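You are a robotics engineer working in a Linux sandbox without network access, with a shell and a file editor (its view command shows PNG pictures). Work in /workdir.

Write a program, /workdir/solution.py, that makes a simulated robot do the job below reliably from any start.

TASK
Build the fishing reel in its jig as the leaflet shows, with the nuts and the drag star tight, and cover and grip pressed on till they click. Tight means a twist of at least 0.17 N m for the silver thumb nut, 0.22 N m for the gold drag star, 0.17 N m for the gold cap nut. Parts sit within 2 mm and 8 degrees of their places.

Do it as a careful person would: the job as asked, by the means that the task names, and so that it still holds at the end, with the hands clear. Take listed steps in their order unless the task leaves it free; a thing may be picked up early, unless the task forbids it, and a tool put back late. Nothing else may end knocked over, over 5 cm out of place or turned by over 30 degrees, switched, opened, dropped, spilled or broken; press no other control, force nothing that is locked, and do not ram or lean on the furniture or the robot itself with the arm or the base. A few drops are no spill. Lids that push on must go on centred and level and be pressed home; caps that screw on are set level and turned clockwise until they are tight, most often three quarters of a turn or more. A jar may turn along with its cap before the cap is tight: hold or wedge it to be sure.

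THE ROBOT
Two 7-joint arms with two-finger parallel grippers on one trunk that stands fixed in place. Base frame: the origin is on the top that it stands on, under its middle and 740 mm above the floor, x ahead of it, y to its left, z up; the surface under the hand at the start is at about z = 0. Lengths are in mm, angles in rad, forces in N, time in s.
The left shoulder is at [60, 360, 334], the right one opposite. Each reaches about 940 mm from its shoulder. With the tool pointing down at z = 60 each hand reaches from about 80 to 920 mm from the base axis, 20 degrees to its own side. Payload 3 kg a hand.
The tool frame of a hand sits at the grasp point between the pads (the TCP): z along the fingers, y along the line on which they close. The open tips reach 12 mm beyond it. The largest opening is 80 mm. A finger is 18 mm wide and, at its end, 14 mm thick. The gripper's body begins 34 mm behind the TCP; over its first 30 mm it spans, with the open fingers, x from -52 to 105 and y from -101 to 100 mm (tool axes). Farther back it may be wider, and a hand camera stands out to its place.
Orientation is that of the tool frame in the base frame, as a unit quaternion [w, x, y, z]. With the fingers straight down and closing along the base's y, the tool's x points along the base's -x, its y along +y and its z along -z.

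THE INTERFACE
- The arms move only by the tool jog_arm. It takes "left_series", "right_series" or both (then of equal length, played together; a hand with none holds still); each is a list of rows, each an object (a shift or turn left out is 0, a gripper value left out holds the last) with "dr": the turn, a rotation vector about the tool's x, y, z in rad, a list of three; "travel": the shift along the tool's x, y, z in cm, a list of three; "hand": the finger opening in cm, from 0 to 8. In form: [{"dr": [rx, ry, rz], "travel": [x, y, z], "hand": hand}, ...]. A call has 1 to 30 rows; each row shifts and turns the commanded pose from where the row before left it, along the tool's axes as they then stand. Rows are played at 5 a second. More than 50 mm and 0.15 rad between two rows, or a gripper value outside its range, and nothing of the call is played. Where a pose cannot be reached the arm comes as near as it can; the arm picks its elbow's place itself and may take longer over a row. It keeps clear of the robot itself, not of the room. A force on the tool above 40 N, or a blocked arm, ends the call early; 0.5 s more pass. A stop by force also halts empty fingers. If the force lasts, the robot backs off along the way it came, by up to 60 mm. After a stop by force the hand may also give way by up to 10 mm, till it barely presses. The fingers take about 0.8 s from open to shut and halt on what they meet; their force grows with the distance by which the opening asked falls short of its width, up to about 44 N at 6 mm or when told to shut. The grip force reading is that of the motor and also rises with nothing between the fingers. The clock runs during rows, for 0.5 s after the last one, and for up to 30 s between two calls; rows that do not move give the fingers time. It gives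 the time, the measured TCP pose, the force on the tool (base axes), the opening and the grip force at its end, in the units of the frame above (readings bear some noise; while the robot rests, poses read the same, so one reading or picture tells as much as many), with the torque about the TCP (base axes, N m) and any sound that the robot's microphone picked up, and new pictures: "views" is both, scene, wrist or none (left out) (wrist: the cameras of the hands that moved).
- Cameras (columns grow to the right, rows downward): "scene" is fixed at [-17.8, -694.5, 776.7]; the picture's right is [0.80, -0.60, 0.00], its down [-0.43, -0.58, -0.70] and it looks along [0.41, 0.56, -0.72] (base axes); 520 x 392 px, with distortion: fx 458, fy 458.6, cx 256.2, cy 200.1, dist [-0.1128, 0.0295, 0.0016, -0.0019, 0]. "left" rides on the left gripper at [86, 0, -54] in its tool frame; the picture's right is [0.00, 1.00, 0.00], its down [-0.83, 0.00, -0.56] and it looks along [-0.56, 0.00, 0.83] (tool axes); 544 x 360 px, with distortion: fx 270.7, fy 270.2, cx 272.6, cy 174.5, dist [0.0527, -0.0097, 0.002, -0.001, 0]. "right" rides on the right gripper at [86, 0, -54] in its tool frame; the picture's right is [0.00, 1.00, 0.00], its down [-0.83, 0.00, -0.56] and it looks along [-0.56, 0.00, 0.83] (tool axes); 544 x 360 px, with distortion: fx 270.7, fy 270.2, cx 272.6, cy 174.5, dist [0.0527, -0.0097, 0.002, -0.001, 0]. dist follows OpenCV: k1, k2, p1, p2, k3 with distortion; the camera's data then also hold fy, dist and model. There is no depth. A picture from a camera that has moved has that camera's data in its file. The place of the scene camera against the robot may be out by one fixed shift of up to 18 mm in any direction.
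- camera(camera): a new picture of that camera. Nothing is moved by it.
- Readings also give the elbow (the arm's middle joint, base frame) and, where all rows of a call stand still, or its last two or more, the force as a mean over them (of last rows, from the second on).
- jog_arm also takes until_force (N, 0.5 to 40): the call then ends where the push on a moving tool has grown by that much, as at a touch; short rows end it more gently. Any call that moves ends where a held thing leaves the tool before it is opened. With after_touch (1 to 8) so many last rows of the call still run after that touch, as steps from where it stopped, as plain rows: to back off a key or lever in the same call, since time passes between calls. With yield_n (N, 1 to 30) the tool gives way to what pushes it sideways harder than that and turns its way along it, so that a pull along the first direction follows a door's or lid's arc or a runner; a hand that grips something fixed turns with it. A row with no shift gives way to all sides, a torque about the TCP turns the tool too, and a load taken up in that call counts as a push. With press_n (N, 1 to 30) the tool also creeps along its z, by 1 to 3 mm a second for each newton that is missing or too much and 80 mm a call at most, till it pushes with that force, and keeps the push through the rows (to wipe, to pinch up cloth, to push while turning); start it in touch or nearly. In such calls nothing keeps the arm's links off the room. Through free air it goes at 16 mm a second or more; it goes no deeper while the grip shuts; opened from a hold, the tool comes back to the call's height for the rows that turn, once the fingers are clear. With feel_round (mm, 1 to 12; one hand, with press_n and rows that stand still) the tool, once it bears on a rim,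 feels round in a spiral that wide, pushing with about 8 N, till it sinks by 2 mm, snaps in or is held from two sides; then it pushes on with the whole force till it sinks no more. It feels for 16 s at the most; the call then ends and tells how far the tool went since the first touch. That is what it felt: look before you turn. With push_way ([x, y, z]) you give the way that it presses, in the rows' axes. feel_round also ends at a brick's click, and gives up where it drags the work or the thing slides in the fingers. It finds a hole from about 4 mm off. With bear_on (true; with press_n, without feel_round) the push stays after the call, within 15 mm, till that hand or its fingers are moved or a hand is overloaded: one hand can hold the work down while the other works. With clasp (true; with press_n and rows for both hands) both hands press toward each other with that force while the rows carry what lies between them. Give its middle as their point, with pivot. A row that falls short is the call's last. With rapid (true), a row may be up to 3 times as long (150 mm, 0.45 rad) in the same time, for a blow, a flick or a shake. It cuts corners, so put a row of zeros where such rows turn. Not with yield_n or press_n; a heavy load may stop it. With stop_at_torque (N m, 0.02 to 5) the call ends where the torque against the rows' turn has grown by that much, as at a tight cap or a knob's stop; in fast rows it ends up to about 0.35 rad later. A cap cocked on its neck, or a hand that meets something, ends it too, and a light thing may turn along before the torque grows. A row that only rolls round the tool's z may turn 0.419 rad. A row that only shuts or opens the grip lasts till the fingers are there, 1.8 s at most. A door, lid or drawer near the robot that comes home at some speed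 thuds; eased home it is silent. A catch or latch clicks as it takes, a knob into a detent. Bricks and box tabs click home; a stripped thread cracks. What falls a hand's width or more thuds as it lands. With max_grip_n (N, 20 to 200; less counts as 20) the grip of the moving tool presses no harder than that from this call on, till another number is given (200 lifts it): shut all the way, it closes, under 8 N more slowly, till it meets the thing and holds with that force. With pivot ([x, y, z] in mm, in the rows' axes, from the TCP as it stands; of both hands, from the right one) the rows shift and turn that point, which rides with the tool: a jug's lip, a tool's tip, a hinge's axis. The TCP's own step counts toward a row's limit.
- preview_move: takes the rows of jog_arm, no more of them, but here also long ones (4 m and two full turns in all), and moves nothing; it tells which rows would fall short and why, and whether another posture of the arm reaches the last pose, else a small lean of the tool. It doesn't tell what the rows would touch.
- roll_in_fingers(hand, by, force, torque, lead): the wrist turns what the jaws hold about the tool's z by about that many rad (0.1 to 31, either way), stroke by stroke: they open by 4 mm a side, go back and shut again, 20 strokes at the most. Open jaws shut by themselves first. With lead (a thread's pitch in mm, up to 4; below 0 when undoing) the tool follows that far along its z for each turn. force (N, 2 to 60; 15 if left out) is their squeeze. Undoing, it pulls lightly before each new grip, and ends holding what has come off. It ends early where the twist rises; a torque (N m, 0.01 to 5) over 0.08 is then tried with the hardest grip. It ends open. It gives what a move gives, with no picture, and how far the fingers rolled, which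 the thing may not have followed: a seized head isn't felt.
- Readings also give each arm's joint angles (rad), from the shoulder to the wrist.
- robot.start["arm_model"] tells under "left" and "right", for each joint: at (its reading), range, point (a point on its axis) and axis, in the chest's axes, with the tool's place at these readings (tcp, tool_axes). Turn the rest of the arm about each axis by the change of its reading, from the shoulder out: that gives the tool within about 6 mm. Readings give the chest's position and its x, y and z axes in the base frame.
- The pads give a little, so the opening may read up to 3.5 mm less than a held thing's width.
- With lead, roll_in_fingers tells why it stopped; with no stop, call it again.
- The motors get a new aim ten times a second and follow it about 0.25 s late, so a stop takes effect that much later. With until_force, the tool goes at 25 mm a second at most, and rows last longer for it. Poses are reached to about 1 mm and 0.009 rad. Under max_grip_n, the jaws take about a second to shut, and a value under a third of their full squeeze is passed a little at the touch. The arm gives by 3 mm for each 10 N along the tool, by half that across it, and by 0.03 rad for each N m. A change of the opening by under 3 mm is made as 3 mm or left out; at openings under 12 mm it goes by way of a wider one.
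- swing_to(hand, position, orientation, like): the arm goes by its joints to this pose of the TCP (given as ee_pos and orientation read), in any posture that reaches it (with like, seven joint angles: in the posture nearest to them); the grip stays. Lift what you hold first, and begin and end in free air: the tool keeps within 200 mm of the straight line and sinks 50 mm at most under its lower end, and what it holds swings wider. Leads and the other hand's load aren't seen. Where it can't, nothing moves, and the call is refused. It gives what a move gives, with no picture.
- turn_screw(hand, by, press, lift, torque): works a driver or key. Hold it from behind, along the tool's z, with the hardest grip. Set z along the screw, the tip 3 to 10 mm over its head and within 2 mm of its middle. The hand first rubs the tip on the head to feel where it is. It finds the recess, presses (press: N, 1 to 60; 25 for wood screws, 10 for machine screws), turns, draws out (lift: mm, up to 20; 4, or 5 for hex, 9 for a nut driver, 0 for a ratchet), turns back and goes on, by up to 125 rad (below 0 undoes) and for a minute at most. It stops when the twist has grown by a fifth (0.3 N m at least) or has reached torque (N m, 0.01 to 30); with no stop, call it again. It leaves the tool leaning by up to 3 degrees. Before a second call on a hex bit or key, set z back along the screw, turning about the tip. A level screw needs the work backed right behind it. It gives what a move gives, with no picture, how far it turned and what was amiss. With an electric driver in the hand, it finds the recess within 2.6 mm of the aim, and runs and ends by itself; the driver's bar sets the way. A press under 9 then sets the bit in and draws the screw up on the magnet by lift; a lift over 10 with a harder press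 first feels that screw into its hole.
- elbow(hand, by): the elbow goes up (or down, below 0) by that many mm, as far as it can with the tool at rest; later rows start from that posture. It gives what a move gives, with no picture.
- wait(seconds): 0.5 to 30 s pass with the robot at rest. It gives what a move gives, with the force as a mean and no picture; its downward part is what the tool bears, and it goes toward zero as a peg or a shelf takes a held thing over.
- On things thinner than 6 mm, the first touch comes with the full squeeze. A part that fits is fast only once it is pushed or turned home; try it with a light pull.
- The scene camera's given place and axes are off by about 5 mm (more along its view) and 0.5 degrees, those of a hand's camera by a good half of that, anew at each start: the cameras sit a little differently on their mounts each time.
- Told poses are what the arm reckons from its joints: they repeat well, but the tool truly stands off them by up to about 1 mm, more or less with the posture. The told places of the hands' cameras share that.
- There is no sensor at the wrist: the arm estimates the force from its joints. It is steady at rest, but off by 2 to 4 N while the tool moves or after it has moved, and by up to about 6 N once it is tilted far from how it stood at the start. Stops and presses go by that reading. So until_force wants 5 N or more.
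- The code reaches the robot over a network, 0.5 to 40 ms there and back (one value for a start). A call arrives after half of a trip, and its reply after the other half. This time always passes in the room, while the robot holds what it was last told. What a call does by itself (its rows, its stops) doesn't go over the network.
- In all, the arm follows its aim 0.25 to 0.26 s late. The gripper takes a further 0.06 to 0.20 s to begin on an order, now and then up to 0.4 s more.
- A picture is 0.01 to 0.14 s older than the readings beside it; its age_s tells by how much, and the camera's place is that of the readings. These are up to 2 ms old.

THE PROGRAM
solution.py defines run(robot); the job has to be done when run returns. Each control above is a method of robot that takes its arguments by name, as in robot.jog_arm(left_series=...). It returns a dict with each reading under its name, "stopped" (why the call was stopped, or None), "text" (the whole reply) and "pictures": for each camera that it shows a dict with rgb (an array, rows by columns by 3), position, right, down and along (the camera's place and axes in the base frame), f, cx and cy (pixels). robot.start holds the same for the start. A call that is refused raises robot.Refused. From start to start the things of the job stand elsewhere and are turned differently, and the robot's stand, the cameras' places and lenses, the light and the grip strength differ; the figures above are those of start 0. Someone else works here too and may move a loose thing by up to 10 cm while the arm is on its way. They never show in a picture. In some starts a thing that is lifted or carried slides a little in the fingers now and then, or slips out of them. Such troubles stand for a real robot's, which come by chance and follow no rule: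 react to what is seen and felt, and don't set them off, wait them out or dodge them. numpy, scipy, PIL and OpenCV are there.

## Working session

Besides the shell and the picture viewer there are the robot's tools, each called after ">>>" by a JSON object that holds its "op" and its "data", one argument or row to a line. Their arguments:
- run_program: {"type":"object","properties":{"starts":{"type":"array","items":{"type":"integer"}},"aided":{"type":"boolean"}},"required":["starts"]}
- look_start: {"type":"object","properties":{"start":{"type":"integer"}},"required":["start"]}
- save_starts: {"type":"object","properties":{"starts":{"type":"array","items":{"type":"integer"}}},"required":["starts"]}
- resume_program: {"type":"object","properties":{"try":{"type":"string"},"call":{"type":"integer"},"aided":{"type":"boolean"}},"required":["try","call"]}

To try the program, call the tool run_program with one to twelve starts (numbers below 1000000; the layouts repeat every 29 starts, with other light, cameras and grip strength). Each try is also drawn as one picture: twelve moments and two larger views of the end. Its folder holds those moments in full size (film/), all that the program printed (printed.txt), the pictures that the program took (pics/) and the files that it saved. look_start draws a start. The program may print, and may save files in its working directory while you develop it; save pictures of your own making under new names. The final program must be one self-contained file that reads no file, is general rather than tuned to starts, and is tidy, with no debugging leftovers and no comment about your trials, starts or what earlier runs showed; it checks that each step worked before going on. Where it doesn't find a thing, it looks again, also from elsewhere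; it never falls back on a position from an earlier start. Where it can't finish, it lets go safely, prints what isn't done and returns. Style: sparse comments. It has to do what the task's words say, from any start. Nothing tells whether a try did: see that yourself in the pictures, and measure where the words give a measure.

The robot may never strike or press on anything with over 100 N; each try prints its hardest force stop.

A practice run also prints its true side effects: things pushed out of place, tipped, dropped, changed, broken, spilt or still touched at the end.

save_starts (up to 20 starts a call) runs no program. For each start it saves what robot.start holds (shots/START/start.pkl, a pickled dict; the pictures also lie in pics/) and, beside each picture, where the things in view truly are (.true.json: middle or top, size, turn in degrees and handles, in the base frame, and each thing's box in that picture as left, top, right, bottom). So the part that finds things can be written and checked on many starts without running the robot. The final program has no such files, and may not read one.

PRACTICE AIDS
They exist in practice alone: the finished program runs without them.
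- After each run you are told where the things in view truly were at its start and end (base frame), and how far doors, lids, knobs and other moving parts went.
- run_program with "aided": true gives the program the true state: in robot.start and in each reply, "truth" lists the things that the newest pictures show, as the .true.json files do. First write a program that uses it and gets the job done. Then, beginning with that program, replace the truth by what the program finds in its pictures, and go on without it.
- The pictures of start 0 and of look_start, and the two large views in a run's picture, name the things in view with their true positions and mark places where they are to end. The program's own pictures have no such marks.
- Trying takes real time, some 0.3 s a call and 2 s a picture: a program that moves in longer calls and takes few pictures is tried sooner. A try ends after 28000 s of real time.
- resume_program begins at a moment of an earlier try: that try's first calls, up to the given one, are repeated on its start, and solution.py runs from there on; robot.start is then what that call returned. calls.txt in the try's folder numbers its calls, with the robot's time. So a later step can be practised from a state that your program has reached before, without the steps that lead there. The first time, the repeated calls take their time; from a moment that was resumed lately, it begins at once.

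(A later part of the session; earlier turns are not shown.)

```bash
cd /workdir/dev; cat match.py find.py scout.py plan.py
```

```text
RANDOM = np.random.default_rng(1)


def match(shape, places, view):
    """For each place: the evidence that the picture gives, the most it could give, and how much is in free view."""
    local, n = (inv(view.frame) @ places).astype(np.float32), shape.detail
    rot, shift = local[:, :3, :3], local[:, None, :3, 3]
    eyes = -(shift @ rot)[:, 0] - shape.middle
    outlooks, which = np.unique((eyes @ OUTLOOKS.T).argmax(1), return_inverse=True)
    rows = np.array([shape.sketch(o) for o in outlooks])[which]
    points = rows[..., :3] @ rot.mT + shift
    tip, way = points[:, n:], rows[:, n:, 3:6] @ rot.mT
    way = way[..., :2] * tip[..., 2:] - tip[..., :2] * way[..., 2:]
    slant = np.round(np.arctan2(way[..., 0], -way[..., 1]) * (8 / np.pi)).astype(int) % 8
    aside = (rows[:, :n, 3:6] @ places[:, 2, :3, None].astype(np.float32))[..., 0] < 0.55
    layer = np.hstack([2 * rows[:, :n, 6].astype(int) + aside, 12 + slant])
    row, column = view.cells(view.pixels(points))
    weight = rows[..., 7] * view.free[row, column]
    best = np.where(layer == 2 * SILVER + 1, 0.3, 1)
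    return (weight * view.evidence[row, column, layer]).sum(1) / 100, (weight * best).sum(1), weight.sum(1) / rows[..., 7].sum(1)


def tally(shape, places, views):
    total, middles = np.zeros((3, len(places))), from_tools(places, shape.middle[None])[:, 0]
    for view in views:
        near = view.frames(middles, shape.radius)
        if near.any():
            total[:, near] += match(shape, places[near], view)
    return total


def gain(shape, places, views):
    evidence, _, shown = tally(shape, places, views)
    return evidence / (shown + 0.7)


def jolted(places, centre, spread, count):
    """Random neighbours of each place, turned about its own centre."""
    places = np.repeat(places, count, 0)
    noise = RANDOM.normal(size=(len(places), 6)) * spread * RANDOM.uniform(0.2, 1.3, (len(places), 1))
    centres = places[:, :3, :3] @ centre + places[:, :3, 3]
    places[:, :3, :3] = turn(noise[:, 3:]) @ places[:, :3, :3]
    places[:, :3, 3] = centres + noise[:, :3] - places[:, :3, :3] @ centre
    return places


def climb(score, places, centre, spread, rounds=9, keep=8):
    """The best place that a narrowing random search finds near the given ones, and its score."""
    scores = score(places)
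    for scale in np.geomspace(1, 0.12, rounds):
        best = np.argsort(-scores)[:keep]
        fresh = jolted(places[best], centre, scale * np.array(spread), 100 // len(best))
        places, scores = np.vstack([places[best], fresh]), np.r_[scores[best], score(fresh)]
    return places[scores.argmax()], scores.max()


def edge_terms(shape, place, view, reach):
    """The model's edge points in view, their offsets to the picture's edges, weights, and pixels per mm of shift."""
    index = shape.seen_edges(apply(inv(place), view.eye))[0]
    index = index[view.shows(apply(place, shape.point[index]))]
    points = apply(place, shape.point[index])
    if not len(index):
        return points, np.zeros(0), np.zeros(0), points, np.zeros(0)
    pixels = view.project(points)
    slopes = np.stack([view.project(points + 0.01 * axis) - pixels for axis in (X, Y, Z)], 1) / 0.01
    along = (shape.tangent[index] @ place[:3, :3].T)[:, None] @ slopes
    normals = unit(along[:, 0])[:, ::-1] * [1, -1]
    offsets, strength = view.edge_offsets(pixels, normals, reach)
    span = np.minimum(shape.length[index] * np.linalg.norm(along[:, 0], axis=1) / 2, 1)
    weights = span * strength / (strength + 0.12) / (1 + (offsets / (0.25 * reach + 0.1)) ** 2)
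    return points, offsets, weights, (slopes @ normals[..., None])[..., 0], span


def refine(shape, place, views, spread, reaches=(4, 3, 2, 1.5, 1.5), slack=0.3, mount_spread=None):
    """Fit the model's edges to the pictures; each picture may be off by the slack, and the camera's mount may move."""
    slack, spread = np.broadcast_to(slack, len(views)), np.array(spread, float)
    free = np.r_[spread, np.zeros(6) if mount_spread is None else mount_spread, np.repeat(slack, 3)]
    stiffness, moved = 1 / np.maximum(free, 1e-6) ** 2, np.zeros(len(free))
    for reach in reaches:
        normal, pull, centre = np.diag(stiffness), -stiffness * moved, apply(place, shape.middle)
        for k, view in enumerate(views):
            own = slice(12 + 3 * k, 15 + 3 * k)
            points, offsets, weights, slope, _ = edge_terms(shape, shifted(place, moved[own]), view, reach)
            jac = np.zeros((len(points), len(free)))
            jac[:, :3] = jac[:, own] = slope
            jac[:, 3:6] = np.cross(points - centre, slope)
            jac[:, 6:9], jac[:, 9:12] = (-v @ view.frame[:3, :3] for v in (slope, np.cross(points - view.eye, slope)))
            normal += jac.T @ (jac * weights[:, None])
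            pull += jac.T @ (weights * offsets)
        step = np.linalg.solve(normal, pull)
        moved += step
        place = pose(centre + step[:3], turn(step[3:6])) @ pose(-centre) @ place
        if mount_spread is not None:
            views[0].mount[:] = views[0].mount @ pose(step[6:9], turn(step[9:12]))
    return place
FLAT = np.array([1, 1, 0, 0, 0, 0.01])


def total(shape, places, views):
    return tally(shape, places, views)[0]


def find_fixture(kind, xs, ys, yaws, views, stance=np.eye(4)):
    shape, grid = shape_of(kind), lattice(xs, ys, deg(yaws)).reshape(-1, 3)
    places = pose(grid * [1, 1, 0]) @ spin(grid[:, 2]) @ stance
    place, _ = climb(lambda p: total(shape, p, views), places, np.zeros(3), 10 * FLAT, 14)
    return Thing(kind, refine(shape, place, views, 8 * FLAT, (8, 8, 6, 6, 4, 3, 2, 1.5), 0.7))


def find_mat(views, centre):
    """The corners of the mat: walls stand at its far and left sides."""
    reach, corners = np.arange(0, 900, 3), np.zeros((2, 2))
    for corner, axis, sign, across in ((1, 0, 1, 450), (1, 1, 1, 150), (0, 1, -1, 150)):
        cells = lattice(sign * reach, np.arange(-across, across, 10), [0])[:, :, 0][..., [axis, 1 - axis, 2]] + centre
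        other = sum(view.evidence[view.cells(view.project(cells))][..., 2 * OTHER + 1] * 1.0 * view.shows(cells) for view in views)
        corners[corner, axis] = centre[axis] + sign * reach[np.cumsum(other.sum(1)).argmin()]
    return corners


def quality(thing, views):
    """How well the pictures bear the thing out, and in how many of them it shows."""
    evidence, most, shown = tally(thing.shape, thing.pose[None], views)[:, 0]
    return evidence / max(most, 1), shown


def sharpness(shape, place, views):
    """How closely the model's edges lie on those of the pictures."""
    terms = [edge_terms(shape, place, view, 1.5) for view in views]
    return sum(t[2].sum() for t in terms) / max(sum(t[4].sum() for t in terms), 1)


def calibrate(jig, views):
    """Fit the jig and the place of one hand's camera to each other."""
    mount, fits = views[0].mount, []

    def for_mounts(mounts):
        return sum(match(jig.shape, view.frame @ inv(view.told @ mounts) @ place, view)[0] for view in views)

    for quarter in range(4):
        place, mount[:] = jig.pose @ spin(quarter * np.pi / 2), np.eye(4)
        for size in (1, 0.5):
            place = climb(lambda p: total(jig.shape, p, views), place[None], np.zeros(3), 3 * size * FLAT, 6)[0]
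            mount[:] = climb(for_mounts, mount[None].copy(), np.zeros(3), size * np.array([2, 2, 3, 0.004, 0.004, 0.004]), 6)[0]
        place = refine(jig.shape, place, views, 3 * FLAT, (4, 3, 3, 2, 2, 1.5, 1.5, 1.5), 0.3, (3, 3, 5, 0.01, 0.01, 0.01))
        fits.append((sharpness(jig.shape, place, views), place, mount.copy()))
    fit, jig.pose, mount[:] = max(fits, key=lambda f: f[0])
    return fit


def guesses(shape, usual, views, room, count):
    """Random resting places that put a point of the body on a pixel of its material."""
    downs = shape.rests[RANDOM.integers(len(shape.rests), size=count)]
    downs[:count // 2] = usual
    stood = unit(np.cross(downs, -Z) + 1e-6 * X) * np.arccos(-downs[:, 2:])
    leans = RANDOM.normal(size=(count, 3)) * [0.25, 0.25, 0] * RANDOM.integers(2, size=(count, 1))
    rots = turn(leans) @ turn(RANDOM.uniform(0, 7, (count, 1)) * Z) @ turn(stood)
    picks = RANDOM.integers(len(shape.skin), size=(count, 24))
    picks = picks[np.arange(count), np.minimum(shape.skin_normal[picks] @ rots[:, 2, :, None], 0.6).argmax(1)[:, 0]]
    spots, lowest = (rots @ shape.skin[picks, :, None])[..., 0], (rots[:, 2] @ shape.corners.T).min(1)
    places = []
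    for material in np.unique(shape.skin_material):
        found = [np.argwhere((view.evidence[..., 2 * material] > 20) & (view.free > 0)) for view in views]
        owner, pixels = np.repeat(np.arange(len(views)), [len(f) for f in found]), np.vstack(found)[:, ::-1]
        ours = np.flatnonzero(shape.skin_material[picks] == material)
        drawn = RANDOM.integers(max(len(pixels), 1), size=len(ours))
        for k in np.unique(owner[drawn] if len(pixels) else []):
            which, eye, rays = ours[owner[drawn] == k], views[k].eye, views[k].rays(pixels[drawn[owner[drawn] == k]])
            height = points = spots[which, 2] - lowest[which]
            for _ in range(2):
                points = eye + rays * ((height - eye[2]) / np.minimum(rays[:, 2], -0.1))[:, None]
                height = spots[which, 2] - lowest[which] + room.floor(points) + RANDOM.exponential(2, len(which))
            places.append(pose(points - spots[which], rots[which])[room.on_bench(points)])
    return np.vstack(places + [np.zeros((0, 4, 4))])


def merit(kind, places, views, room):
    """The pictures' evidence for each place, less a share where the body would float, sink or lean."""
    shape = shape_of(kind)
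    corners = from_tools(places, shape.corners[::max(1, len(shape.corners) // 30)])
    gap = (corners[..., 2] - room.floor(corners, -3)).min(1)
    lean = np.arccos(np.clip((-places[:, 2, :3] @ np.vstack([shape.rests, -Z]).T).max(1), -1, 1))
    doubt = 0.03 * np.maximum(-gap - 1, 0) + 0.01 * np.maximum(gap - 1, 0) + lean * shape.high[2] / 250
    doubt += 0.02 * np.minimum(tilt_of(places), 1.5) + ~room.on_bench(places[:, :3, 3])
    for seat in room.seats(kind):
        doubt[(np.linalg.norm(places[:, :3, 3] - seat, axis=1) < 4) & (tilt_of(places) < 0.15)] = -0.1
    evidence, most, shown = tally(shape, places, views)
    return (evidence - doubt * most) / (shown + 0.7)


def settle(part, views, room, slack=0.4):
    """Fit a loose part's edges; one that has nothing to lean on, or all but rests on a face, is set square."""
    shape = part.shape
    part.pose = refine(shape, part.pose, views, (2, 2, 2, 0.15, 0.15, 0.15), slack=slack)
    down = max(np.vstack([shape.rests, -Z]), key=lambda d: -part.pose[2, :3] @ d)
    square = Thing(part.kind, pose(part.middle, align(part.pose[:3, :3] @ down, -Z)) @ pose(-part.middle) @ part.pose)
    floor = room.plain_floor(square, part)
    lean = np.arccos(np.clip(-part.pose[2, :3] @ down, -1, 1))
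    if np.abs(down).max() > 0.999 and lean < (0.05 if floor is None else 0.3):
        if floor is not None:
            square.pose[2, 3] += floor - apply(square.pose, shape.corners)[:, 2].min()
        part.pose = refine(shape, square.pose, views, (1, 1, 1 if floor is None else 0.2, 0, 0, 0.1), (3, 2, 1.5, 1.5), slack)
    part.score = merit(part.kind, part.pose[None], views, room)[0] * (0.3 + sharpness(shape, part.pose, views))
    return part


def candidates(kind, views, room, number, near):
    shape, found = shape_of(kind), []
    places = np.vstack([guesses(shape, X if kind == "foot" else -Z, views, room, 4000), pose(room.seats(kind))])
    middles = from_tools(places, shape.middle[None])[:, 0]
    scores = merit(kind, places, views, room)
    if near is not None:
        scores[np.linalg.norm(middles - near, axis=1) > 15 + shape.radius / 2] = -np.inf
    for _ in range(number):
        if not (scores > 0).any():
            break
        close = np.linalg.norm(middles - middles[scores.argmax()], axis=1) < max(16, 0.7 * shape.radius)
        own = [view for view in views if view.frames(middles[scores.argmax()], shape.radius)]
        spread, fits = np.repeat([2 + shape.radius / 12, 0.25], 3), []
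        for group in (close & (tilt_of(places) < 0.8), close & (tilt_of(places) >= 0.8)):
            if group.any():
                fits.append(climb(lambda p: merit(kind, p, own, room), places[group], shape.middle, spread, 12))
        found += [settle(Thing(kind, place), own, room) for place, score in fits if score > 0.7 * max(f[1] for f in fits)]
        scores[close] = -np.inf
    return [part for part in found if not any(part.meets(t) for t in (room.leaflet, *room.trunk, *room.parts))]


def find_parts(kinds, views, room, near=None):
    """The likeliest place for each of these parts, among what the pictures show and nothing known explains."""
    for view in views:
        view.screen(room.things())
        outside = np.ones_like(view.free)
        view.cover(outside, lattice(*room.mat.T, [0, 25]).reshape(-1, 3), 0)
        view.free[outside > 0] = 0
    found = [thing for kind in set(kinds) for thing in candidates(kind, views, room, 2 if kind in LARGE else 6, near)]
    found, sites = sorted(found, key=lambda t: -t.score), []
    table = np.zeros((len(kinds), len(found) + len(kinds)))
    picks = {}
    for thing in found:
        site = next((i for i, other in enumerate(sites) if thing.meets(other)), len(sites))
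        sites += [thing] * (site == len(sites))
        for row in np.flatnonzero(np.array(kinds) == thing.kind):
            if thing.score > table[row, site]:
                table[row, site], picks[row, site] = thing.score, thing
    return [picks[pair] for pair in zip(*linear_sum_assignment(-table)) if pair in picks]
class Scout:
    """Chooses where the hand cameras look from."""

    def __init__(self, arms, room):
        self.arms, self.room = arms, room

    def sees(self, arm, q, tools, points, screens):
        """For each tool pose, which points its camera has in free view."""
        eyes = from_tools(tools, CAMERA[None])
        p = into_tools(tools, points) - CAMERA
        depth = p @ CAMERA_AXIS
        down = p @ np.cross(CAMERA_AXIS, Y)
        seen = (np.abs(p[..., 1]) < 0.9 * depth) & (down > -0.58 * depth) & (down < 0.24 * depth)
        _, own, radii = link_balls(arm.chain, q)
        far = link_balls(arm.other.chain, arm.other.home)[1][0]
        ways = unit(points - eyes)
        for ball, radius in [*zip(own[:, :11].swapaxes(0, 1), radii), *zip(far[:6], radii)]:
            to_ball = ball.reshape(-1, 1, 3) - eyes
            along = np.clip((to_ball * ways).sum(2), 0, np.linalg.norm(points - eyes, axis=2))
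            seen &= np.linalg.norm(to_ball - along[..., None] * ways, axis=2) > radius
        for thing in screens:
            back = inv(thing.pose)
            for row, eye in zip(seen, eyes):
                row[row] = ~thing.shape.hides(apply(back, points[row]), apply(back, eye[0]))
        return seen

    def stances(self, arm, tools, swivels):
        """Those of the tool poses that the arm can take, with postures and costs."""
        q, cost = arm.postures(tools, swivels)
        ok = np.isfinite(cost)
        if ok.any():
            ok[ok] = arm.free_room(q[ok], arm.other.home) > 12
        return tools[ok], q[ok], cost[ok], ok

    def bench_cells(self):
        cells = np.array(list(product(range(35, 630, 30), range(-570, 700, 30), [10.0])))
        keep = (self.room.wall_distance(cells) > 10) & (np.linalg.norm(cells[:, :2], axis=1) > 65)
        for arm in self.arms:
            keep &= np.linalg.norm((cells - arm.chain.point[0])[:, :2], axis=1) > 105
        beside = apply(inv(self.room.leaflet.pose), cells)
        return cells[keep & self.room.on_bench(cells) & ((beside[:, 0] < -5) | (np.abs(beside[:, 2]) > 215))]

    def survey(self, times=2, offset=0.0):
        """Pictures that show each spot of the bench so many times."""
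        cells, options, seen = self.bench_cells(), [], []
        for arm in self.arms:
            targets = product(np.arange(120, 560, 85) + offset, arm.side * (np.arange(-40, 560, 85) + offset), [0])
            tools = np.vstack([view_poses(t, [310], [3, 22], range(0, 360, 45)) for t in np.array(list(targets))])
            tools, q, cost, _ = self.stances(arm, tools, (0.0,))
            ways = from_tools(tools, CAMERA[None]) - cells
            clear = self.sees(arm, q, tools, cells, [self.room.leaflet, *self.room.trunk])
            seen.append(clear & (np.linalg.norm(ways, axis=2) < 430))
            options += zip([arm] * len(q), tools, q, cost)
        seen, costs = np.vstack(seen), np.array([o[3] for o in options])
        eyes = np.array([apply(o[1], CAMERA) for o in options])
        wanted, chosen = np.full(len(cells), times), []
        while True:
            gain = seen @ np.maximum(wanted, 0) ** 0.5 / (1 + costs / 3)
            best = gain.argmax()
            if gain[best] < 1.5:
                break
            chosen.append(options[best])
            wanted -= seen[best]
            seen[np.linalg.norm(eyes - eyes[best], axis=1) < 70] &= ~seen[best]
        views = []
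        while chosen:
            arm, tool, q, _ = chosen.pop(int(np.argmin([np.linalg.norm(o[2] - o[0].joints) + 9 * o[0].side for o in chosen])))
            views += self.look_from(arm, tool, q)
        return views

    def look_from(self, arm, tool, q):
        try:
            arm.other.park()
            arm.travel(q, tool)
        except Trouble:
            return []
        return [arm.look()]

    def look_at(self, target, distance=150, earlier=(), slope=15, arms=None, without=()):
        """A close picture of the target, from another side than the earlier ones."""
        target, options = np.array(target, float), []
        distances, slopes = distance + np.array([0, 40, 90, 170]), np.clip(slope + np.array([0, -14, 14]), 0, 55)
        tools = view_poses(target, distances, slopes, range(0, 360, 30))
        price = np.array([0.7 * i + 0.3 * (j > 0) for i, j, _ in product(range(4), range(3), range(12))])
        ways = unit(from_tools(tools, CAMERA[None])[:, 0] - target)
        for view in earlier:
            price += 6 * np.maximum(0, deg(45) - np.arccos(np.clip(ways @ unit(view.eye - target), -1, 1)))
        rim = target + np.vstack([12 * np.eye(3), -12 * np.eye(3)[:2]])
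        screens = [t for t in self.room.things(without) if np.linalg.norm(t.middle - target) < 120 + t.shape.radius]
        for arm in arms or self.arms:
            free, q, cost, ok = self.stances(arm, tools, (0.0, 0.7, -0.7))
            if len(q):
                hidden = 1 - self.sees(arm, q, free, rim, screens).mean(1)
                cost += price[ok] + 6 * hidden + 0.15 * np.linalg.norm(q - arm.joints, axis=1)
                options += [(c + 0.4 * (not arm.other.parked), arm, t, p) for c, t, p in zip(cost, free, q)]
        for _, arm, tool, q in sorted(options, key=lambda o: o[0])[:4]:
            for view in self.look_from(arm, tool, q):
                return [view]
        return []
Plan = namedtuple("Plan", "cost arm width gap pick pick_joints goal place_joints drop hold")
RISES = np.array([0, 3, 6, 10, 14, 18, 23, 28, 34, 41, 50, 62, 76, 92, 110.0])
HOVER, STROKE = 45.0, deg(60)


@cache
def holds_of(kind, site, lean):
    """The site's frames, and the ways to set the leaning pads on it: cost, tool pose, and the frames that allow it."""
    frames = pose([*site.at, 0]) @ spin(deg(site.azimuths))
    offsets = lattice(np.arange(-9, 10, 3), [0], np.arange(site.low - 10, site.high + 13, 1.5)).reshape(-1, 3)
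    tools = pose(offsets, turn(Y * deg(lean)) @ DOWN)
    line = into_tools(tools, np.arange(site.low + 0.25, site.high, 0.5)[:, None] * Z)
    touch = (np.abs(line[..., 0]) < 7.5) & (np.abs(line[..., 2] - 2) < 9.6)
    share = np.minimum(touch.sum(1) / 2 / min(site.high - site.low, 15), 1)
    middle = (line * touch[..., None]).sum(1) / np.maximum(touch.sum(1), 1)[:, None]
    costs = site.cost + 3 * (1 - share) + 0.08 * np.abs(middle[:, 0]) + 0.04 * np.abs(middle[:, 2] - 2)
    holds = []
    for i in sorted(np.flatnonzero(share > 0.4), key=lambda i: costs[i]):
        fits = hand_distance(into_tools(frames @ tools[i], shape_of(kind).shell), site.width + 4).min(1) > 1.4
        holds += [(costs[i], tools[i], fits)] * bool(fits.any())
    return frames, holds


def squeeze_cost(room, over):
    return np.where((room > 0.8) & (over > 0.3), 0.5 * np.maximum(0, 4 - room) ** 1.5 + np.maximum(0, 2 - over), np.inf)


class Planner:
    """Finds an arm and a hold with which a part can be both picked up and set down."""

    def __init__(self, arms, room):
        self.arms, self.room = arms, room

    def reach(self, arm, tools, rise, roll=0.0):
        """Postures for the tool poses from which the arm can rise and roll on, and their costs."""
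        flat = tools.reshape(-1, 4, 4)
        q, cost = np.zeros((len(flat), 7)), np.full(len(flat), np.inf)
        stretch = np.linalg.norm(flat[:, :3, 3] - arm.chain.point[0], axis=1)
        ok = (flat[:, 2, 2] < -0.4) & (stretch < 900)
        if ok.any():
            q[ok], cost[ok] = arm.postures(flat[ok])
        cost += np.maximum(0, stretch - 600) / 200
        for goals in (shifted(flat, Z * rise), flat @ spin(roll))[:1 + bool(roll)]:
            ok = np.isfinite(cost)
            if ok.any():
                there, slack = arm.chain.solve(goals[ok], q[ok], rounds=16)
                fine = (slack > 0.05) & (arm.link_room(there, arm.other.home) > 2)
                cost[ok] += np.where(fine, 4 * np.maximum(0, 0.25 - slack), np.inf)
        return q.reshape(*tools.shape[:-2], 7), cost.reshape(tools.shape[:-2])

    def swept(self, tools, gap, points, rises):
        """The cost of each tool pose at each rise, for a hand that comes straight down to it."""
        room, over = self.room.hand_room(shifted(tools[:, None], rises[:, None] * Z).reshape(-1, 4, 4), gap, points, 6.0)
        room = np.minimum.accumulate(room.reshape(len(tools), -1)[:, ::-1], 1)[:, ::-1]
        return squeeze_cost(room, over.reshape(room.shape))

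    def pick_costs(self, tools, width, part, others):
        gaps = np.minimum(width + np.array([14, 7]), 80)
        costs = [self.swept(tools, gap, np.vstack([others, part.points]), np.array([0, 12, 27, HOVER]))[:, 0] for gap in gaps]
        shut = self.swept(tools, width, others, np.zeros(1))[:, 0]
        return np.min(costs, 0) + shut / 2, gaps[np.argmin(costs, 0)]

    def place_costs(self, tools, width, others, drop, roll):
        costs = self.swept(tools, min(width + 6, 80), others, RISES) + np.where(RISES <= drop, 0.06 * RISES, np.inf)
        for angle in np.linspace(0, roll, 4)[1:] if roll else ():
            costs[:, 0] = np.maximum(costs[:, 0], self.swept(tools @ spin(angle), width + 6, others, RISES[:1])[:, 0])
        return costs.min(1), RISES[costs.argmin(1)]

    def plan(self, part, goals, lean=0, drop=0, rise=HOVER, roll=0.0, limit=np.inf):
        """The best way to bring the part to one of the goals, or None."""
        starts, best = part.pose @ twins(part.kind), None
        others = self.room.points([part])
        ends = [others[cKDTree(places[:, :3, 3]).query(others)[0] < 260] for places in (starts, goals)]
        leans = [0] if roll else (-8, *range(-180, 180, 15))
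        for price, site, slant in sorted((site.cost + abs(slant - lean) / 20, site, slant) for site in SITES[part.kind] for slant in leans):
            frames = pose([*site.at, 0]) @ spin(deg(site.azimuths))
            sides = [places[:, None] @ frames for places in (starts, goals)]
            rough = [side @ pose(Z * site.high, turn(Y * deg(slant)) @ DOWN) for side in sides]
            if price >= limit or not ((rough[0][..., 2, 2] < -0.4).any(0) & (rough[1][..., 2, 2] < -0.4).any(0)).any():
                continue
            joints, picks = map(np.array, zip(*(self.reach(arm, rough[0], HOVER) for arm in self.arms)))
            if np.isinf(picks).all():
                continue
            later, places = map(np.array, zip(*(self.reach(arm, rough[1], rise, roll) for arm in self.arms)))
            for cost, hold, fits in holds_of(part.kind, site, slant)[1]:
                cost += price - site.cost
                if roll and hold[0, 3]:
                    continue
                up, down = picks + np.where(fits, 0, np.inf), places.copy()
                gap, fall = np.zeros(up.shape[1:]), np.zeros(down.shape[1:])
                use = (cost + down + up.min(1, keepdims=True) < limit).any(0)
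                down[:, ~use] = np.inf
                if use.any():
                    extra, fall[use] = self.place_costs(sides[1][use] @ hold, site.width, ends[1], drop, roll)
                    down[:, use] += extra
                use = (cost + up + down.min(1, keepdims=True) < limit).any(0)
                if not use.any():
                    continue
                extra, gap[use] = self.pick_costs(sides[0][use] @ hold, site.width, part, ends[0])
                up[:, use] += extra
                up[:, ~use] = np.inf
                totals = cost + up.min(1) + down.min(1)
                a, f = np.unravel_index(totals.argmin(), totals.shape)
                if totals[a, f] < limit:
                    s, g = up[a, :, f].argmin(), down[a, :, f].argmin()
                    best = Plan(totals[a, f], self.arms[a], site.width, gap[s, f], sides[0][s, f] @ hold, joints[a][s, f],
                                goals[g], later[a][g, f], fall[g, f], frames[f] @ hold)
                    limit = best.cost - 0.15
        return best

    def spots(self, part, count=3):
        """Level free places in good reach of both arms."""
        cells = lattice(np.arange(150, 520, 15), self.room.jig.pose[1, 3] + np.arange(-360, 361, 15), [0]).reshape(-1, 3)
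        size = np.linalg.norm(part.shape.high[:2] - part.shape.middle[:2]) + 6
        cells[:, 2] = self.room.floor(cells, size)
        points = self.room.points([part])
        free = cKDTree(points[points[:, 2] < 110, :2]).query(cells[:, :2])[0] - size
        reach = np.array([np.linalg.norm((cells - arm.chain.point[0])[:, :2], axis=1) for arm in self.arms])
        worth = np.minimum(free, 60) - 0.3 * np.maximum(0, 350 - reach.min(0)) - 0.05 * np.maximum(0, reach.max(0) - 550)
        worth[(cells[:, 2] != self.room.floor(cells, -size)) | (cells[:, 2] > 10) | (free < 10)] = -np.inf
        spots = []
        while len(spots) < count and np.isfinite(worth).any():
            spots.append(cells[worth.argmax()])
            worth[np.linalg.norm(cells - spots[-1], axis=1) < 90] = -np.inf
        return np.array(spots)

    def rest_goals(self, part, down):
        rots = spin(deg(np.arange(0, 360, 30))) @ pose(rot=align(down, -Z))
        lift = Z * (part.shape.corners @ down).max() - rots[:, :3, :3] @ part.shape.middle * [1, 1, 0]
        goals = shifted(rots, self.spots(part)[:, None] + lift).reshape(-1, 4, 4)
        return goals if abs(down[2]) > 0.9 or part.kind in SPINS else (goals[:, None] @ twins(part.kind, 2)).reshape(-1, 4, 4)
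```

```bash
cd /workdir/dev; cat bench.py work.py devlib.py devrun.py load.py; cat /tmp/t19.py
```

```text
class Bench:
    """Keeps track of where things are."""

    def __init__(self, arms, room):
        self.arms, self.room, self.scout = arms, room, Scout(arms, room)
        self.missing = LARGE + SMALL

    def overview(self, shift):
        views = []
        for arm in self.arms:
            for x, y, headings in ((310, 230, [0, 20, -20]), (430, 300, [90, -90, 180])):
                tools = view_poses(np.array([x + shift, arm.side * (y + shift), 0.0]), [480, 430], [10, 0], headings)
                for tool, q in list(zip(*self.scout.stances(arm, tools, (0.0,))[:2]))[:1]:
                    views += self.scout.look_from(arm, tool, q)
        return views

    def find_fixtures(self, views):
        room, (x, y) = self.room, self.room.jig.pose[:2, 3]
        for view in views:
            view.screen([room.jig, *room.trunk])
        room.boards = [find_fixture(kind, x + np.arange(-90, 220, 15), y + side * np.arange(180, 400, 15), (-10, 0, 10), views)
                       for kind, side in (("left board", 1), ("right board", -1))]
        room.leaflet = find_fixture("leaflet", x + np.arange(100, 330, 15), y + np.arange(-200, 200, 15), (-8, 0, 8), views,
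                                    pose(rot=turn(X * np.pi / 2)))
        for view in views:
            view.screen([room.jig, room.leaflet, *room.trunk])
        room.mat = find_mat(views, room.jig.pose[:3, 3])

    def learn(self):
        room, views = self.room, []
        for arm in self.arms:
            arm.jog(shifted(arm.tool, Z * max(0, 400 - arm.tool[2, 3])))
        for arm in sorted(self.arms, key=lambda a: a.side * a.tool[1, 3]):
            arm.park()
        for shift in (0, -50, 50):
            views += self.overview(shift)
            room.jig = find_fixture("jig", range(150, 480, 12), range(-250, 350, 12), (0, 30, 60), views)
            if quality(room.jig, views)[0] > 0.45:
                break
        else:
            raise Trouble("the jig is not to be seen")
        self.find_fixtures(views)
        for arm in self.arms:
            close = []
            for distance, slope in [(190, 35), (190, 35), (180, 10), (260, 45), (190, 35), (230, 25), (200, 45), (200, 20)]:
                close += self.scout.look_at(room.jig.pose[:3, 3] + 60 * Z, distance, close, slope, [arm], [room.jig])
                if len(close) >= 5 and calibrate(room.jig, close) > 0.3:
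                    break
            else:
                raise Trouble("the jig does not look as it should")
        self.find_fixtures(views)
        self.search()

    def claim(self, views):
        """Look for the missing parts in these pictures."""
        for kinds in [[kind] for kind in LARGE if kind in self.missing] + [[kind for kind in self.missing if kind in SMALL]]:
            for part in find_parts(kinds, views, self.room) if kinds and views else ():
                if quality(part, views)[0] > 0.2:
                    self.room.parts.append(part)
                    self.missing.remove(part.kind)

    def search(self, near=None):
        if near is not None:
            views = []
            for _ in range(3):
                views += self.scout.look_at([*near[:2], 10], 300, views, 20)
            self.claim(views)
        for offset in (0, 40, 20):
            if self.missing:
                self.claim(self.scout.survey(offset=offset))

    def lose(self, part):
        self.room.parts.remove(part)
        self.missing.append(part.kind)

    def shown(self, thing, views):
        for view in views:
            view.screen(self.room.things([thing]), thing.middle)
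        return quality(thing, views)

    def review(self, views, target=None):
        """Search anew for any part that these pictures show to be gone."""
        for part in list(self.room.parts):
            fit, shown = self.shown(part, views)
            if part is not target and shown > 0.7 and fit < 0.05:
                self.lose(part)
                self.search(part.middle)
                raise Trouble(f"the {part.kind} was moved")

    def inspect(self, part):
        """Find the part afresh in close pictures."""
        views, distance = [], 120 + part.shape.radius
        for slope in (40, 15, 40)[:2 + (self.room.plain_floor(part, part) is None or tilt_of(part.pose) > 0.1)]:
            views += self.scout.look_at(part.middle, distance, views, slope, without=[part])
        self.lose(part)
        for found in find_parts([part.kind], views, self.room, part.middle) if views else ():
            fit, shown = self.shown(found, views)
            if fit > 0.3 and shown > 0.5:
                part.pose, part.views = settle(found, views, self.room).pose, views
                self.missing.remove(part.kind)
                self.room.parts.append(part)
                return self.review(views, part)
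        self.search(part.middle)
        raise Trouble(f"the {part.kind} was not where it had been seen")

    def stereo(self, arm, tool, q, target, without=()):
        """Two pictures of the target with the hand turned alike: one from aside, then one from the tool pose."""
        shifts = lattice(range(-75, 76, 25), range(-75, 76, 25), [10, 40, 80]).reshape(-1, 3)
        tools = shifted(tool, np.vstack([np.zeros(3), shifts]))
        joints, slack = arm.chain.solve(tools, q, rounds=20)
        ways = unit(from_tools(tools, CAMERA[None])[:, 0] - target)
        rim = target + np.vstack([14 * np.eye(3), -14 * np.eye(3)[:2]])
        screens = [t for t in self.room.things(without) if np.linalg.norm(t.middle - target) < 120 + t.shape.radius]
        worth = np.minimum(np.arccos(np.clip(ways @ ways[0], -1, 1)), 0.55) + 0.3 * ways[:, 2]
        worth += self.scout.sees(arm, joints, tools, rim, screens).mean(1) - np.linalg.norm(tools[:, :3, 3] - target, axis=1) / 600
        worth[(slack < 0.05) | (arm.free_room(joints, arm.other.home) < 8)] = -np.inf
        views = self.scout.look_from(arm, tools[worth.argmax()], joints[worth.argmax()]) if worth.max() > -np.inf else []
        arm.other.park()
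        arm.travel(joints[0], tool)
        return views + [arm.look()]
class Job:
    def __init__(self, robot):
        self.room, readings = Room(), dict(robot.start)
        self.arms = [Arm(robot, readings, hand, self.room) for hand in ("left", "right")]
        self.arms[0].other, self.arms[1].other = self.arms[::-1]
        self.bench, self.planner = Bench(self.arms, self.room), Planner(self.arms, self.room)

    def host(self, step):
        return next(t for t in (self.room.jig, *self.room.built) if t.kind == step.host)

    def seat(self, step):
        host = self.host(step).pose
        at = apply(host, np.array([*step.at, (step.entry - host[2, 3])]))
        return pose([*at[:2], step.seat]) @ spin(yaw_of(host))

    def choose(self, part, step):
        """A plan that puts the part in its place, or else one that sets it down more handily."""
        screw = step.finish == "screw"
        goals = self.seat(step) @ twins(part.kind, 36 if screw else None)
        direct = self.planner.plan(part, goals, step.lean, step.drop, step.entry - step.seat + 20, STROKE * screw, 9 + 3 * part.moves)
        if direct:
            return direct, True
        for down in (usual_down(part.kind), *[d for d in part.shape.rests if abs(d @ usual_down(part.kind)) < 0.5][:1]):
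            aside = self.planner.plan(part, self.planner.rest_goals(part, down), drop=3)
            if aside:
                return aside, False
        raise Trouble(f"the {part.kind} cannot be taken hold of")

    def pick(self, part, plan):
        arm, planned = plan.arm, part.pose
        arm.grip(plan.gap)
        views = self.bench.stereo(arm, shifted(plan.pick, Z * HOVER), plan.pick_joints, part.middle, [part])
        if self.bench.shown(part, views[-1:])[0] < 0.15:
            raise Trouble(f"the {part.kind} was moved")
        self.bench.review(views, part)
        self.bench.shown(part, part.views + views)
        settle(part, part.views + views, self.room, [0.8] * len(part.views) + [0.08] * len(views))
        tool = part.pose @ inv(planned) @ plan.pick
        log("pick", part.kind, "shift", part.middle - apply(planned, part.shape.middle), "tilt", np.degrees(tilt_of(part.pose)), "q", quality(part, views), [sharpness(part.shape, part.pose, [v]) for v in part.views + views])
        arm.move(shifted(tool, Z * 14), until_force=12)
        arm.settle(shifted(tool, Z * 14))
        reply = arm.jog(shifted(arm.aim, -Z * 14), step=5, until_force=6)
        log("  down", reply["stopped"], (inv(tool) @ arm.tool)[:3, 3], arm.read("contact_force"))
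        if arm.tool[2, 3] - tool[2, 3] > 2.5:
            raise Trouble(f"something is in the way at the {part.kind}")
        arm.grip(0)
        log("  gap", arm.gap, plan.width, arm.read("finger_force"), (inv(tool) @ arm.tool)[:3, 3], arm.read("contact_force"))
        if not -3.5 < arm.gap - plan.width < 2:
            raise Trouble(f"the {part.kind} is not held as it should be")
        self.room.parts.remove(part)
        held = inv(arm.tool) @ part.pose
        planned = inv(plan.pick) @ planned
        arm.load, arm.load_pose = part, shifted(held, Y * (planned[1, 3] - held[1, 3]))
        self.in_hand(arm, arm.look(), "grasped")
        arm.move(shifted(arm.aim, Z * HOVER), step=12)

    def in_hand(self, arm, view, tag):
        part = arm.load
        part.pose = view.tool @ arm.load_pose
        view.screen([])
        fit = inv(view.tool) @ refine(part.shape, part.pose, [view], (1, 1, 1, 0.02, 0.02, 0.02), slack=0.01)
        log("  in hand", tag, apply(fit, part.shape.middle) - apply(arm.load_pose, part.shape.middle), np.degrees(rotvec(fit[:3, :3] @ arm.load_pose[:3, :3].T)), quality(part, [view]), sharpness(part.shape, view.tool @ fit, [view]), "gap", arm.gap)
        note(view, tag, [Thing(part.kind, view.tool @ fit)])

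    def lowest_hover(self, arm, tool, q, rise):
        tools = shifted(tool, (rise + np.arange(0, 130, 8.0))[:, None] * Z)
        joints, slack = arm.chain.solve(tools, q, rounds=20)
        ok = (arm.free_room(joints, arm.other.home) > 9) & (slack > 0.03)
        best = ok.argmax() if ok.any() else (slack > 0.03).sum() - 1
        return tools[best], joints[best]

    def set_down(self, arm, plan, goal):
        tool = shifted(goal @ inv(arm.load_pose), Z * plan.drop)
        hover, q = self.lowest_hover(arm, tool, plan.place_joints, 20)
        arm.other.park()
        arm.travel(q, hover)
        arm.jog(shifted(tool, -Z * 1.5 * (plan.drop == 0)), step=5, until_force=6)
        part = self.let_go(arm, plan, hover)
        part.pose, part.moves = goal, part.moves + 1
        self.room.parts.append(part)

    def let_go(self, arm, plan, hover):
        part, arm.load = arm.load, None
        arm.grip(max(plan.width + 6, 13))
        arm.jog(shifted(arm.aim, Z * max(10, hover[2, 3] - arm.aim[2, 3])), step=12, until_force=15)
        return part

    def mount(self, arm, plan, step, twin):
        part, host = arm.load, self.host(step)
        hover, q = self.lowest_hover(arm, self.seat(step) @ twin @ inv(arm.load_pose), plan.place_joints, step.entry - step.seat + 22)
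        views = self.bench.stereo(arm, hover, q, shifted(self.seat(step), Z * (step.entry - step.seat))[:3, 3], [host])
        self.in_hand(arm, views[-1], "hover")
        for view in views:
            view.screen([*self.room.things([host]), Thing(part.kind, view.tool @ arm.load_pose)], host.middle + 30 * Z)
        before = host.pose
        host.pose = refine(host.shape, host.pose, views, (1, 1, 0.5, 0.002, 0.002, 0.01), (3, 2, 1.5, 1.5), 0.08)
        log("  host", host.kind, host.pose[:3, 3] - before[:3, 3], np.degrees(rotvec(host.pose[:3, :3] @ before[:3, :3].T)), [sharpness(host.shape, host.pose, [v]) for v in views])
        for view in views:
            note(view, "host", [host])
        tool = self.seat(step) @ twin @ inv(arm.load_pose)
        above = shifted(tool, Z * (step.entry - step.seat + 4))
        arm.move(above, step=5, until_force=10)
        arm.settle(above)
        view = arm.look()
        self.in_hand(arm, view, "entry")
        checkpoint(self, "entry", plan=plan, twin=twin, tool=tool, hover=hover)
        self.insert(arm, plan, step, tool, hover, twin)

    def insert(self, arm, plan, step, tool, hover, twin):
        def tell(tag, reply):
            log("  ", tag, reply["stopped"], "off", arm.tool[:3, 3] - tool[:3, 3], "F", arm.read("contact_force"), "T", arm.read("torque"), "gap", arm.gap, heard(reply))

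        end = plan.drop if plan.drop else -4
        tell("down", arm.jog(shifted(arm.aim, Z * (tool[2, 3] + end - arm.aim[2, 3])), step=4, until_force=7))
        left = arm.tool[2, 3] - tool[2, 3]
        if left > max(plan.drop + 2, step.entry - step.seat - 3) and step.finish != "screw":
            reply = arm.jog(rest=2, press_n=8, feel_round=3, push_way=(-Z @ arm.aim[:3, :3]).tolist())
            tell("feel", reply)
            log(reply["text"][:300])
            tell("down", arm.jog(shifted(arm.aim, Z * (tool[2, 3] + end - arm.aim[2, 3])), step=4, until_force=7))
        note(arm.look(), "inserted", [])
        if step.finish == "screw":
            checkpoint(self, "screw", plan=plan, twin=twin, tool=tool, hover=hover)
            self.screw(arm, plan, step, tool, tell)
        if step.finish == "click":
            tell("press", arm.jog(rest=12, press_n=28, push_way=(-Z @ arm.aim[:3, :3]).tolist()))
        place = arm.tool @ arm.load_pose
        part = self.let_go(arm, plan, hover)
        part.pose = pose(self.seat(step)[:3, 3]) @ spin(yaw_of(place) if place[2, 2] > 0 else yaw_of(self.seat(step)))
        self.room.built.append(part)
        views = [arm.look()]
        for slope in (50, 30):
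            views += self.bench.scout.look_at(part.middle, 140, views, slope, [arm], [part])
        self.bench.shown(part, views)
        fit = refine(part.shape, part.pose, views, (1, 1, 3, 0.02, 0.02, 0.05), (6, 4, 3, 2, 1.5, 1.5))
        log("  check", fit[:3, 3] - part.pose[:3, 3], np.degrees(rotvec(fit[:3, :3] @ part.pose[:3, :3].T)), quality(part, views), sharpness(part.shape, fit, views))
        part.pose = fit
        for view in views:
            note(view, "check", [part])

    def screw(self, arm, plan, step, tool, tell):
        axis = pose(self.seat(step)[:3, 3])
        for _ in range(8):
            start = arm.aim
            tell("stroke", arm.jog(axis @ spin(-deg(72)) @ inv(axis) @ start, twist=0.1, rest=3, press_n=5))
            arm.grip(plan.width + 8)
            arm.jog(pose([*start[:2, 3], arm.tool[2, 3]], start[:3, :3]))
            arm.grip(0)

    def install(self, step):
        for attempt in range(6):
            try:
                part = next((p for p in self.room.parts if p.kind == step.kind), None)
                if not part:
                    break
                self.bench.inspect(part)
                for view in part.views:
                    note(view, "inspect", [part])
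                plan, direct = self.choose(part, step)
                log("plan", part.kind, part.middle, np.degrees(tilt_of(part.pose)), direct, plan.cost, plan.arm.hand, "drop", plan.drop, "hold", plan.hold[:3, 3], "lean", np.degrees(np.arcsin(plan.hold[2, 0])))
                twin = inv(self.seat(step)) @ plan.goal
                part.pose = plan.pick @ inv(plan.hold)
                self.pick(part, plan)
                if direct:
                    return self.mount(plan.arm, plan, step, twin)
                self.set_down(plan.arm, plan, plan.goal)
            except Trouble as trouble:
                log("TROUBLE", trouble)
                if any(arm.load for arm in self.arms):
                    raise
        raise Trouble(f"the {step.kind} is not in place")
import pickle, time, traceback, glob, os, sys
np.set_printoptions(suppress=True, precision=2, legacy='1.25', linewidth=200)
NAMES={'brass spool bush':'bush','green braid spool':'spool','reel foot':'foot','frame pillar':'pillar','reel head plate':'head plate','steel pinion':'pinion','brass main gear':'gear','black drag washer':'black washer','steel drag washer':'steel washer','flanged drag sleeve':'sleeve','crank arm':'crank','silver thumb nut':'nut','black gear cover':'cover','gold drag star':'star','gold cap nut':'cap','black crank grip':'grip'}
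DEV=dict(n=0,step=0,shots=[],t0=time.time(),calls=0,time=0)
def _fmt(a):
    if isinstance(a,(float,np.floating)): return f'{a:.2f}'
    if isinstance(a,(list,tuple)): return '('+' '.join(map(_fmt,a))+')'
    if isinstance(a,np.ndarray): return _fmt(a.tolist())
    return str(a)
def log(*a): open('log.txt','a').write(' '.join(map(_fmt,a))+'\n')
def heard(reply): return {k:v for k,v in reply.items() if 'sound' in k or 'hear' in k} or ''
_call=Arm.call
def _c(self,name,**kw):
    r=_call(self,name,**kw); DEV['calls']+=1; DEV['last']=r; return r
Arm.call=_c
_look=Arm.look
def _rec(self):
    v=_look(self); p=dict(DEV['last']['pictures'][self.hand]); v.raw=p['rgb']; v.n=DEV['n']; DEV['n']+=1
    DEV['shots'].append(dict(p,n=v.n,hand=self.hand,tool=v.tool,gap=v.gap,mount=self.mount.copy(),white=self.white,bare=np.packbits(v.bare),truth=DEV['last'].get('truth'),notes=[],load=self.load and (self.load.kind,self.load_pose))); v.rec=DEV['shots'][-1]
    return v
Arm.look=_rec
def note(view,tag,things): view.rec['notes'].append((tag,[(t.kind,t.pose.copy()) for t in things]))
def flush():
    if DEV['shots']: pickle.dump(DEV['shots'],open(f"shots_{DEV['step']:02d}_{DEV['shots'][0]['n']:03d}.pkl",'wb')); DEV['shots']=[]
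def checkpoint(job,tag,**kw):
    rd=job.arms[0].readings; room=job.room; T=lambda ts:[(t.kind,t.pose,t.moves) for t in ts]
    if 'plan' in kw: kw['plan']=tuple(kw['plan']._replace(arm=kw['plan'].arm.hand))
    st=dict(tag=tag,step=DEV['step'],calls=DEV['calls'],n=DEV['n'],rd={k:v for k,v in rd.items() if k!='pictures'},jig=room.jig.pose,leaflet=room.leaflet.pose,boards=T(room.boards),parts=T(room.parts),built=T(room.built),mat=room.mat,missing=job.bench.missing,
            arms=[(a.mount,a.white,a.aim,a.load and a.load.kind,a.load_pose) for a in job.arms],kw=kw)
    pickle.dump(st,open(f"state_{DEV['calls']:04d}.pkl",'wb')); log('== call',DEV['calls'],tag,DEV['step'],'t',rd['time_s'],'real',time.time()-DEV['t0'])
def restore(robot):
    key=lambda r:(round(r['time_s'],1),tuple(np.round(r['left_joint angles'],2)),tuple(np.round(r['right_joint angles'],2)))
    S=[pickle.load(open(f,'rb')) for f in sorted(glob.glob('/workdir/runs/*/state_*.pkl'),key=os.path.getmtime)[::-1][:1500]]
    if 'time_s' in robot.start: st=min(S,key=lambda s:abs(s['rd']['time_s']-robot.start['time_s'])/50+sum(np.abs(np.array(s['rd'][k])-robot.start[k]).sum() for k in ('left_joint angles','right_joint angles') if k in robot.start))
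    else: st=min(S,key=lambda s:abs(s['calls']-RESUME_CALL))
    class R:
        Refused=robot.Refused; start=dict(st['rd'],pictures={h:dict(rgb=np.full((360,544,3),99,np.uint8)) for h in('left','right')})
        def __getattr__(s,k): return getattr(robot,k)
    job=Job(R()); room=job.room
    def U(ts):
        out=[Thing(k,p) for k,p,_ in ts]
        for t,x in zip(out,ts): t.moves=x[2]
        return out
    room.jig,room.leaflet,room.boards,room.parts,room.built,room.mat=Thing('jig',st['jig']),Thing('leaflet',st['leaflet']),U(st['boards']),U(st['parts']),U(st['built']),st['mat']; job.bench.missing=st['missing']
    for a,(m,w,aim,k,lp) in zip(job.arms,st['arms']): a.mount,a.white,a.aim,a.load,a.load_pose=m,w,aim,k and Thing(k,a.tool@lp),lp
    if 'plan' in st['kw']: p=Plan(*st['kw']['plan']); st['kw']['plan']=p._replace(arm=job.arms[p.arm=='right'])
    DEV.update(step=st['step'],calls=st['calls'],n=st['n']); log('resumed',st['tag'],st['step'],st['calls'],st['rd']['time_s'],robot.start.get('time_s'))
    return job,st
LAST=19
def run(robot):
    try:
        if robot.start.get('time_s',1)>0:
            job,st=restore(robot)
            if st['tag']=='entry':
                k=st['kw']; job.insert(k['plan'].arm,k['plan'],STEPS[st['step']],k['tool'],k['hover'],k['twin']); flush(); DEV['step']+=1
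        else:
            job=Job(robot); job.bench.learn(); flush()
            log('mat',job.room.mat,'jig',job.room.jig.pose[:2,3],'missing',job.bench.missing)
        while DEV['step']<LAST:
            job.arms[0].call('wait',seconds=0.5); checkpoint(job,'step'); job.install(STEPS[DEV['step']]); flush(); DEV['step']+=1
        for a in job.arms: a.park()
    except Exception: log(traceback.format_exc())
    flush(); print('end at step',DEV['step'])
# dev: build Views from recorded shots
import pickle,sys,time,glob,os,json
for f in 'geo shape parts steps view hand kin room arm match find scout plan'.split(): exec(open(f'/workdir/dev/{f}.py').read())
sys.path.insert(0,'/workdir/dev'); from mos import mosaic
NAMES={'brass spool bush':'bush','green braid spool':'spool','reel foot':'foot','frame pillar':'pillar','reel head plate':'head plate','steel pinion':'pinion','brass main gear':'gear','black drag washer':'black washer','steel drag washer':'steel washer','flanged drag sleeve':'sleeve','crank arm':'crank','silver thumb nut':'nut','black gear cover':'cover','gold drag star':'star','gold cap nut':'cap','black crank grip':'grip'}
RUNS=['010_start8','010_start14']+[f'011_start{k}' for k in (0,4,5,8,9,11,12,16,17,18)]
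def load(run,tags=None):
    k=int(run.split('start')[1]); S=pickle.load(open(f'/workdir/runs/{run}/shots.pkl','rb')); st=pickle.load(open(f'/workdir/shots/{k}/start.pkl','rb'))
    ch={h:Chain(st['arm_model'][h],np.array(st['chest position']),st['chest axes']) for h in('left','right')}
    M={h:np.eye(4) for h in ch}; V=[]
    for n,s in enumerate(S):
        if tags and s['tag'] not in tags: continue
        h=s['cam']; v=View(s,h,s['tools'][h],s['gaps'][h],M[h],white_of(st['pictures'][h])); v.s=s; v.tag=s['tag']; v.n=n
        for c in finger_clouds(v.gap): v.cover(v.bare,apply(v.tool,c),4)
        for g in ch:
            _,b,r=link_balls(ch[g],ch[g].solve(s['tools'][g],swivel=0.)[0])
            for p,q in list(zip(b[0],r))[:15]: v.cover(v.bare,p+q*OUTLOOKS[::5],4)
        V.append(v)
    return V,M
def draw(v,things,im=None,sc=1,col=(255,0,255)):
    if im is None: im=cv2.resize(v.s['rgb'],None,fx=sc,fy=sc,interpolation=cv2.INTER_CUBIC)
    for t in things:
        i=t.shape.seen_edges(apply(inv(t.pose),v.eye))[0]; P=apply(t.pose,t.shape.point[i]); P=P[apply(inv(v.frame),P)[:,2]>5]
        for x,y in np.round((v.project(P)+.5)*sc-.5).astype(int):
            if 0<=x<im.shape[1] and 0<=y<im.shape[0]: im[y,x]=col
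    return im
def scene(run,tags):
    V,M=load(run,tags); c=pickle.load(open(f'/workdir/runs/{run}/cal.pkl','rb'))
    for h in M: M[h][:]=c['M'][h]
    room=Room(); st=pickle.load(open(f'/workdir/shots/{run.split("start")[1]}/start.pkl','rb')); room.arms=[Arm(None,st,h,room) for h in('left','right')]; room.arms[0].other,room.arms[1].other=room.arms[::-1]; room.jig=Thing('jig',c['jig']); room.leaflet=Thing('leaflet',c['lf']); room.boards=[Thing(k,p) for k,p in zip(('left board','right board'),c['B'])]
    y=c['jig'][1,3]; room.mat=np.array([[0,y-600],[700,y+600]])
    for v in V:
        for a,b in (((700,-900),(700,y+600)),((-200,y+600),(700,y+600)),((-200,y-600),(700,y-600))):
            for p,q in zip(np.linspace(a,b,12)[:-1],np.linspace(a,b,12)[1:]):
                o=np.array([0,-400,0.]) if a[1]==y-600 and b[1]==a[1] else Z*280
                v.cover(v.bare,np.array([[*p,0],[*q,0],[*p,0]+o,[*q,0]+o]),1)
    return V,room
def truth_of(V): return list({(t['name'],tuple(t['centre'])):t for v in V for t in v.s['truth'] or [] if t['name'] in NAMES}.values())
exec(open('/workdir/dev/load.py').read())
np.set_printoptions(suppress=True,legacy='1.25')
for run in [RUNS[int(a)] for a in sys.argv[1:]]:
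    V,room=scene(run,['survey']); f=f'/workdir/runs/{run}/parts.pkl'
    if not os.path.exists(f):
        for kinds in [[k] for k in LARGE]+[SMALL]: room.parts+=find_parts(kinds,V,room)
        pickle.dump([(p.kind,p.pose) for p in room.parts],open(f,'wb'))
    room.parts=[Thing(*p) for p in pickle.load(open(f,'rb'))]; P=Planner(room.arms,room); print(run)
    for p in room.parts:
        h=room.plain_floor(p,p)
        if h is not None and tilt_of(p.pose)<.4: p.pose=pose([*p.pose[:2,3],h])@spin(yaw_of(p.pose))
    for st in STEPS[:8]:
        t0=time.time(); part=next(p for p in room.parts if p.kind==st.kind); at=st.at if st.kind!='grip' else (37,0)
        goal=room.jig.pose@pose([*at,st.seat]); goals=goal@twins(st.kind,36 if st.finish=='screw' else None)
        pl=P.plan(part,goals,st.lean,st.drop,st.entry-st.seat+20,STROKE*(st.finish=='screw'),8); how='direct'
        if not pl: pl=P.plan(part,P.rest_goals(part,usual_down(st.kind)),drop=3); how='REGRASP'
        print('  ',st.kind,part.middle.round(),round(np.degrees(tilt_of(part.pose))),how,pl and (round(pl.cost,1),pl.arm.hand,'gap',pl.gap-pl.width,'drop',pl.drop,'hold',pl.hold[:3,3].round(1),'lean',round(np.degrees(np.arcsin(pl.hold[2,0]))),'head',round(np.degrees(np.arctan2(*(pl.goal@pl.hold)[1::-1,0])))),round(time.time()-t0,1),flush=True)
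        room.parts.remove(part); room.built.append(Thing(st.kind,goal))
```

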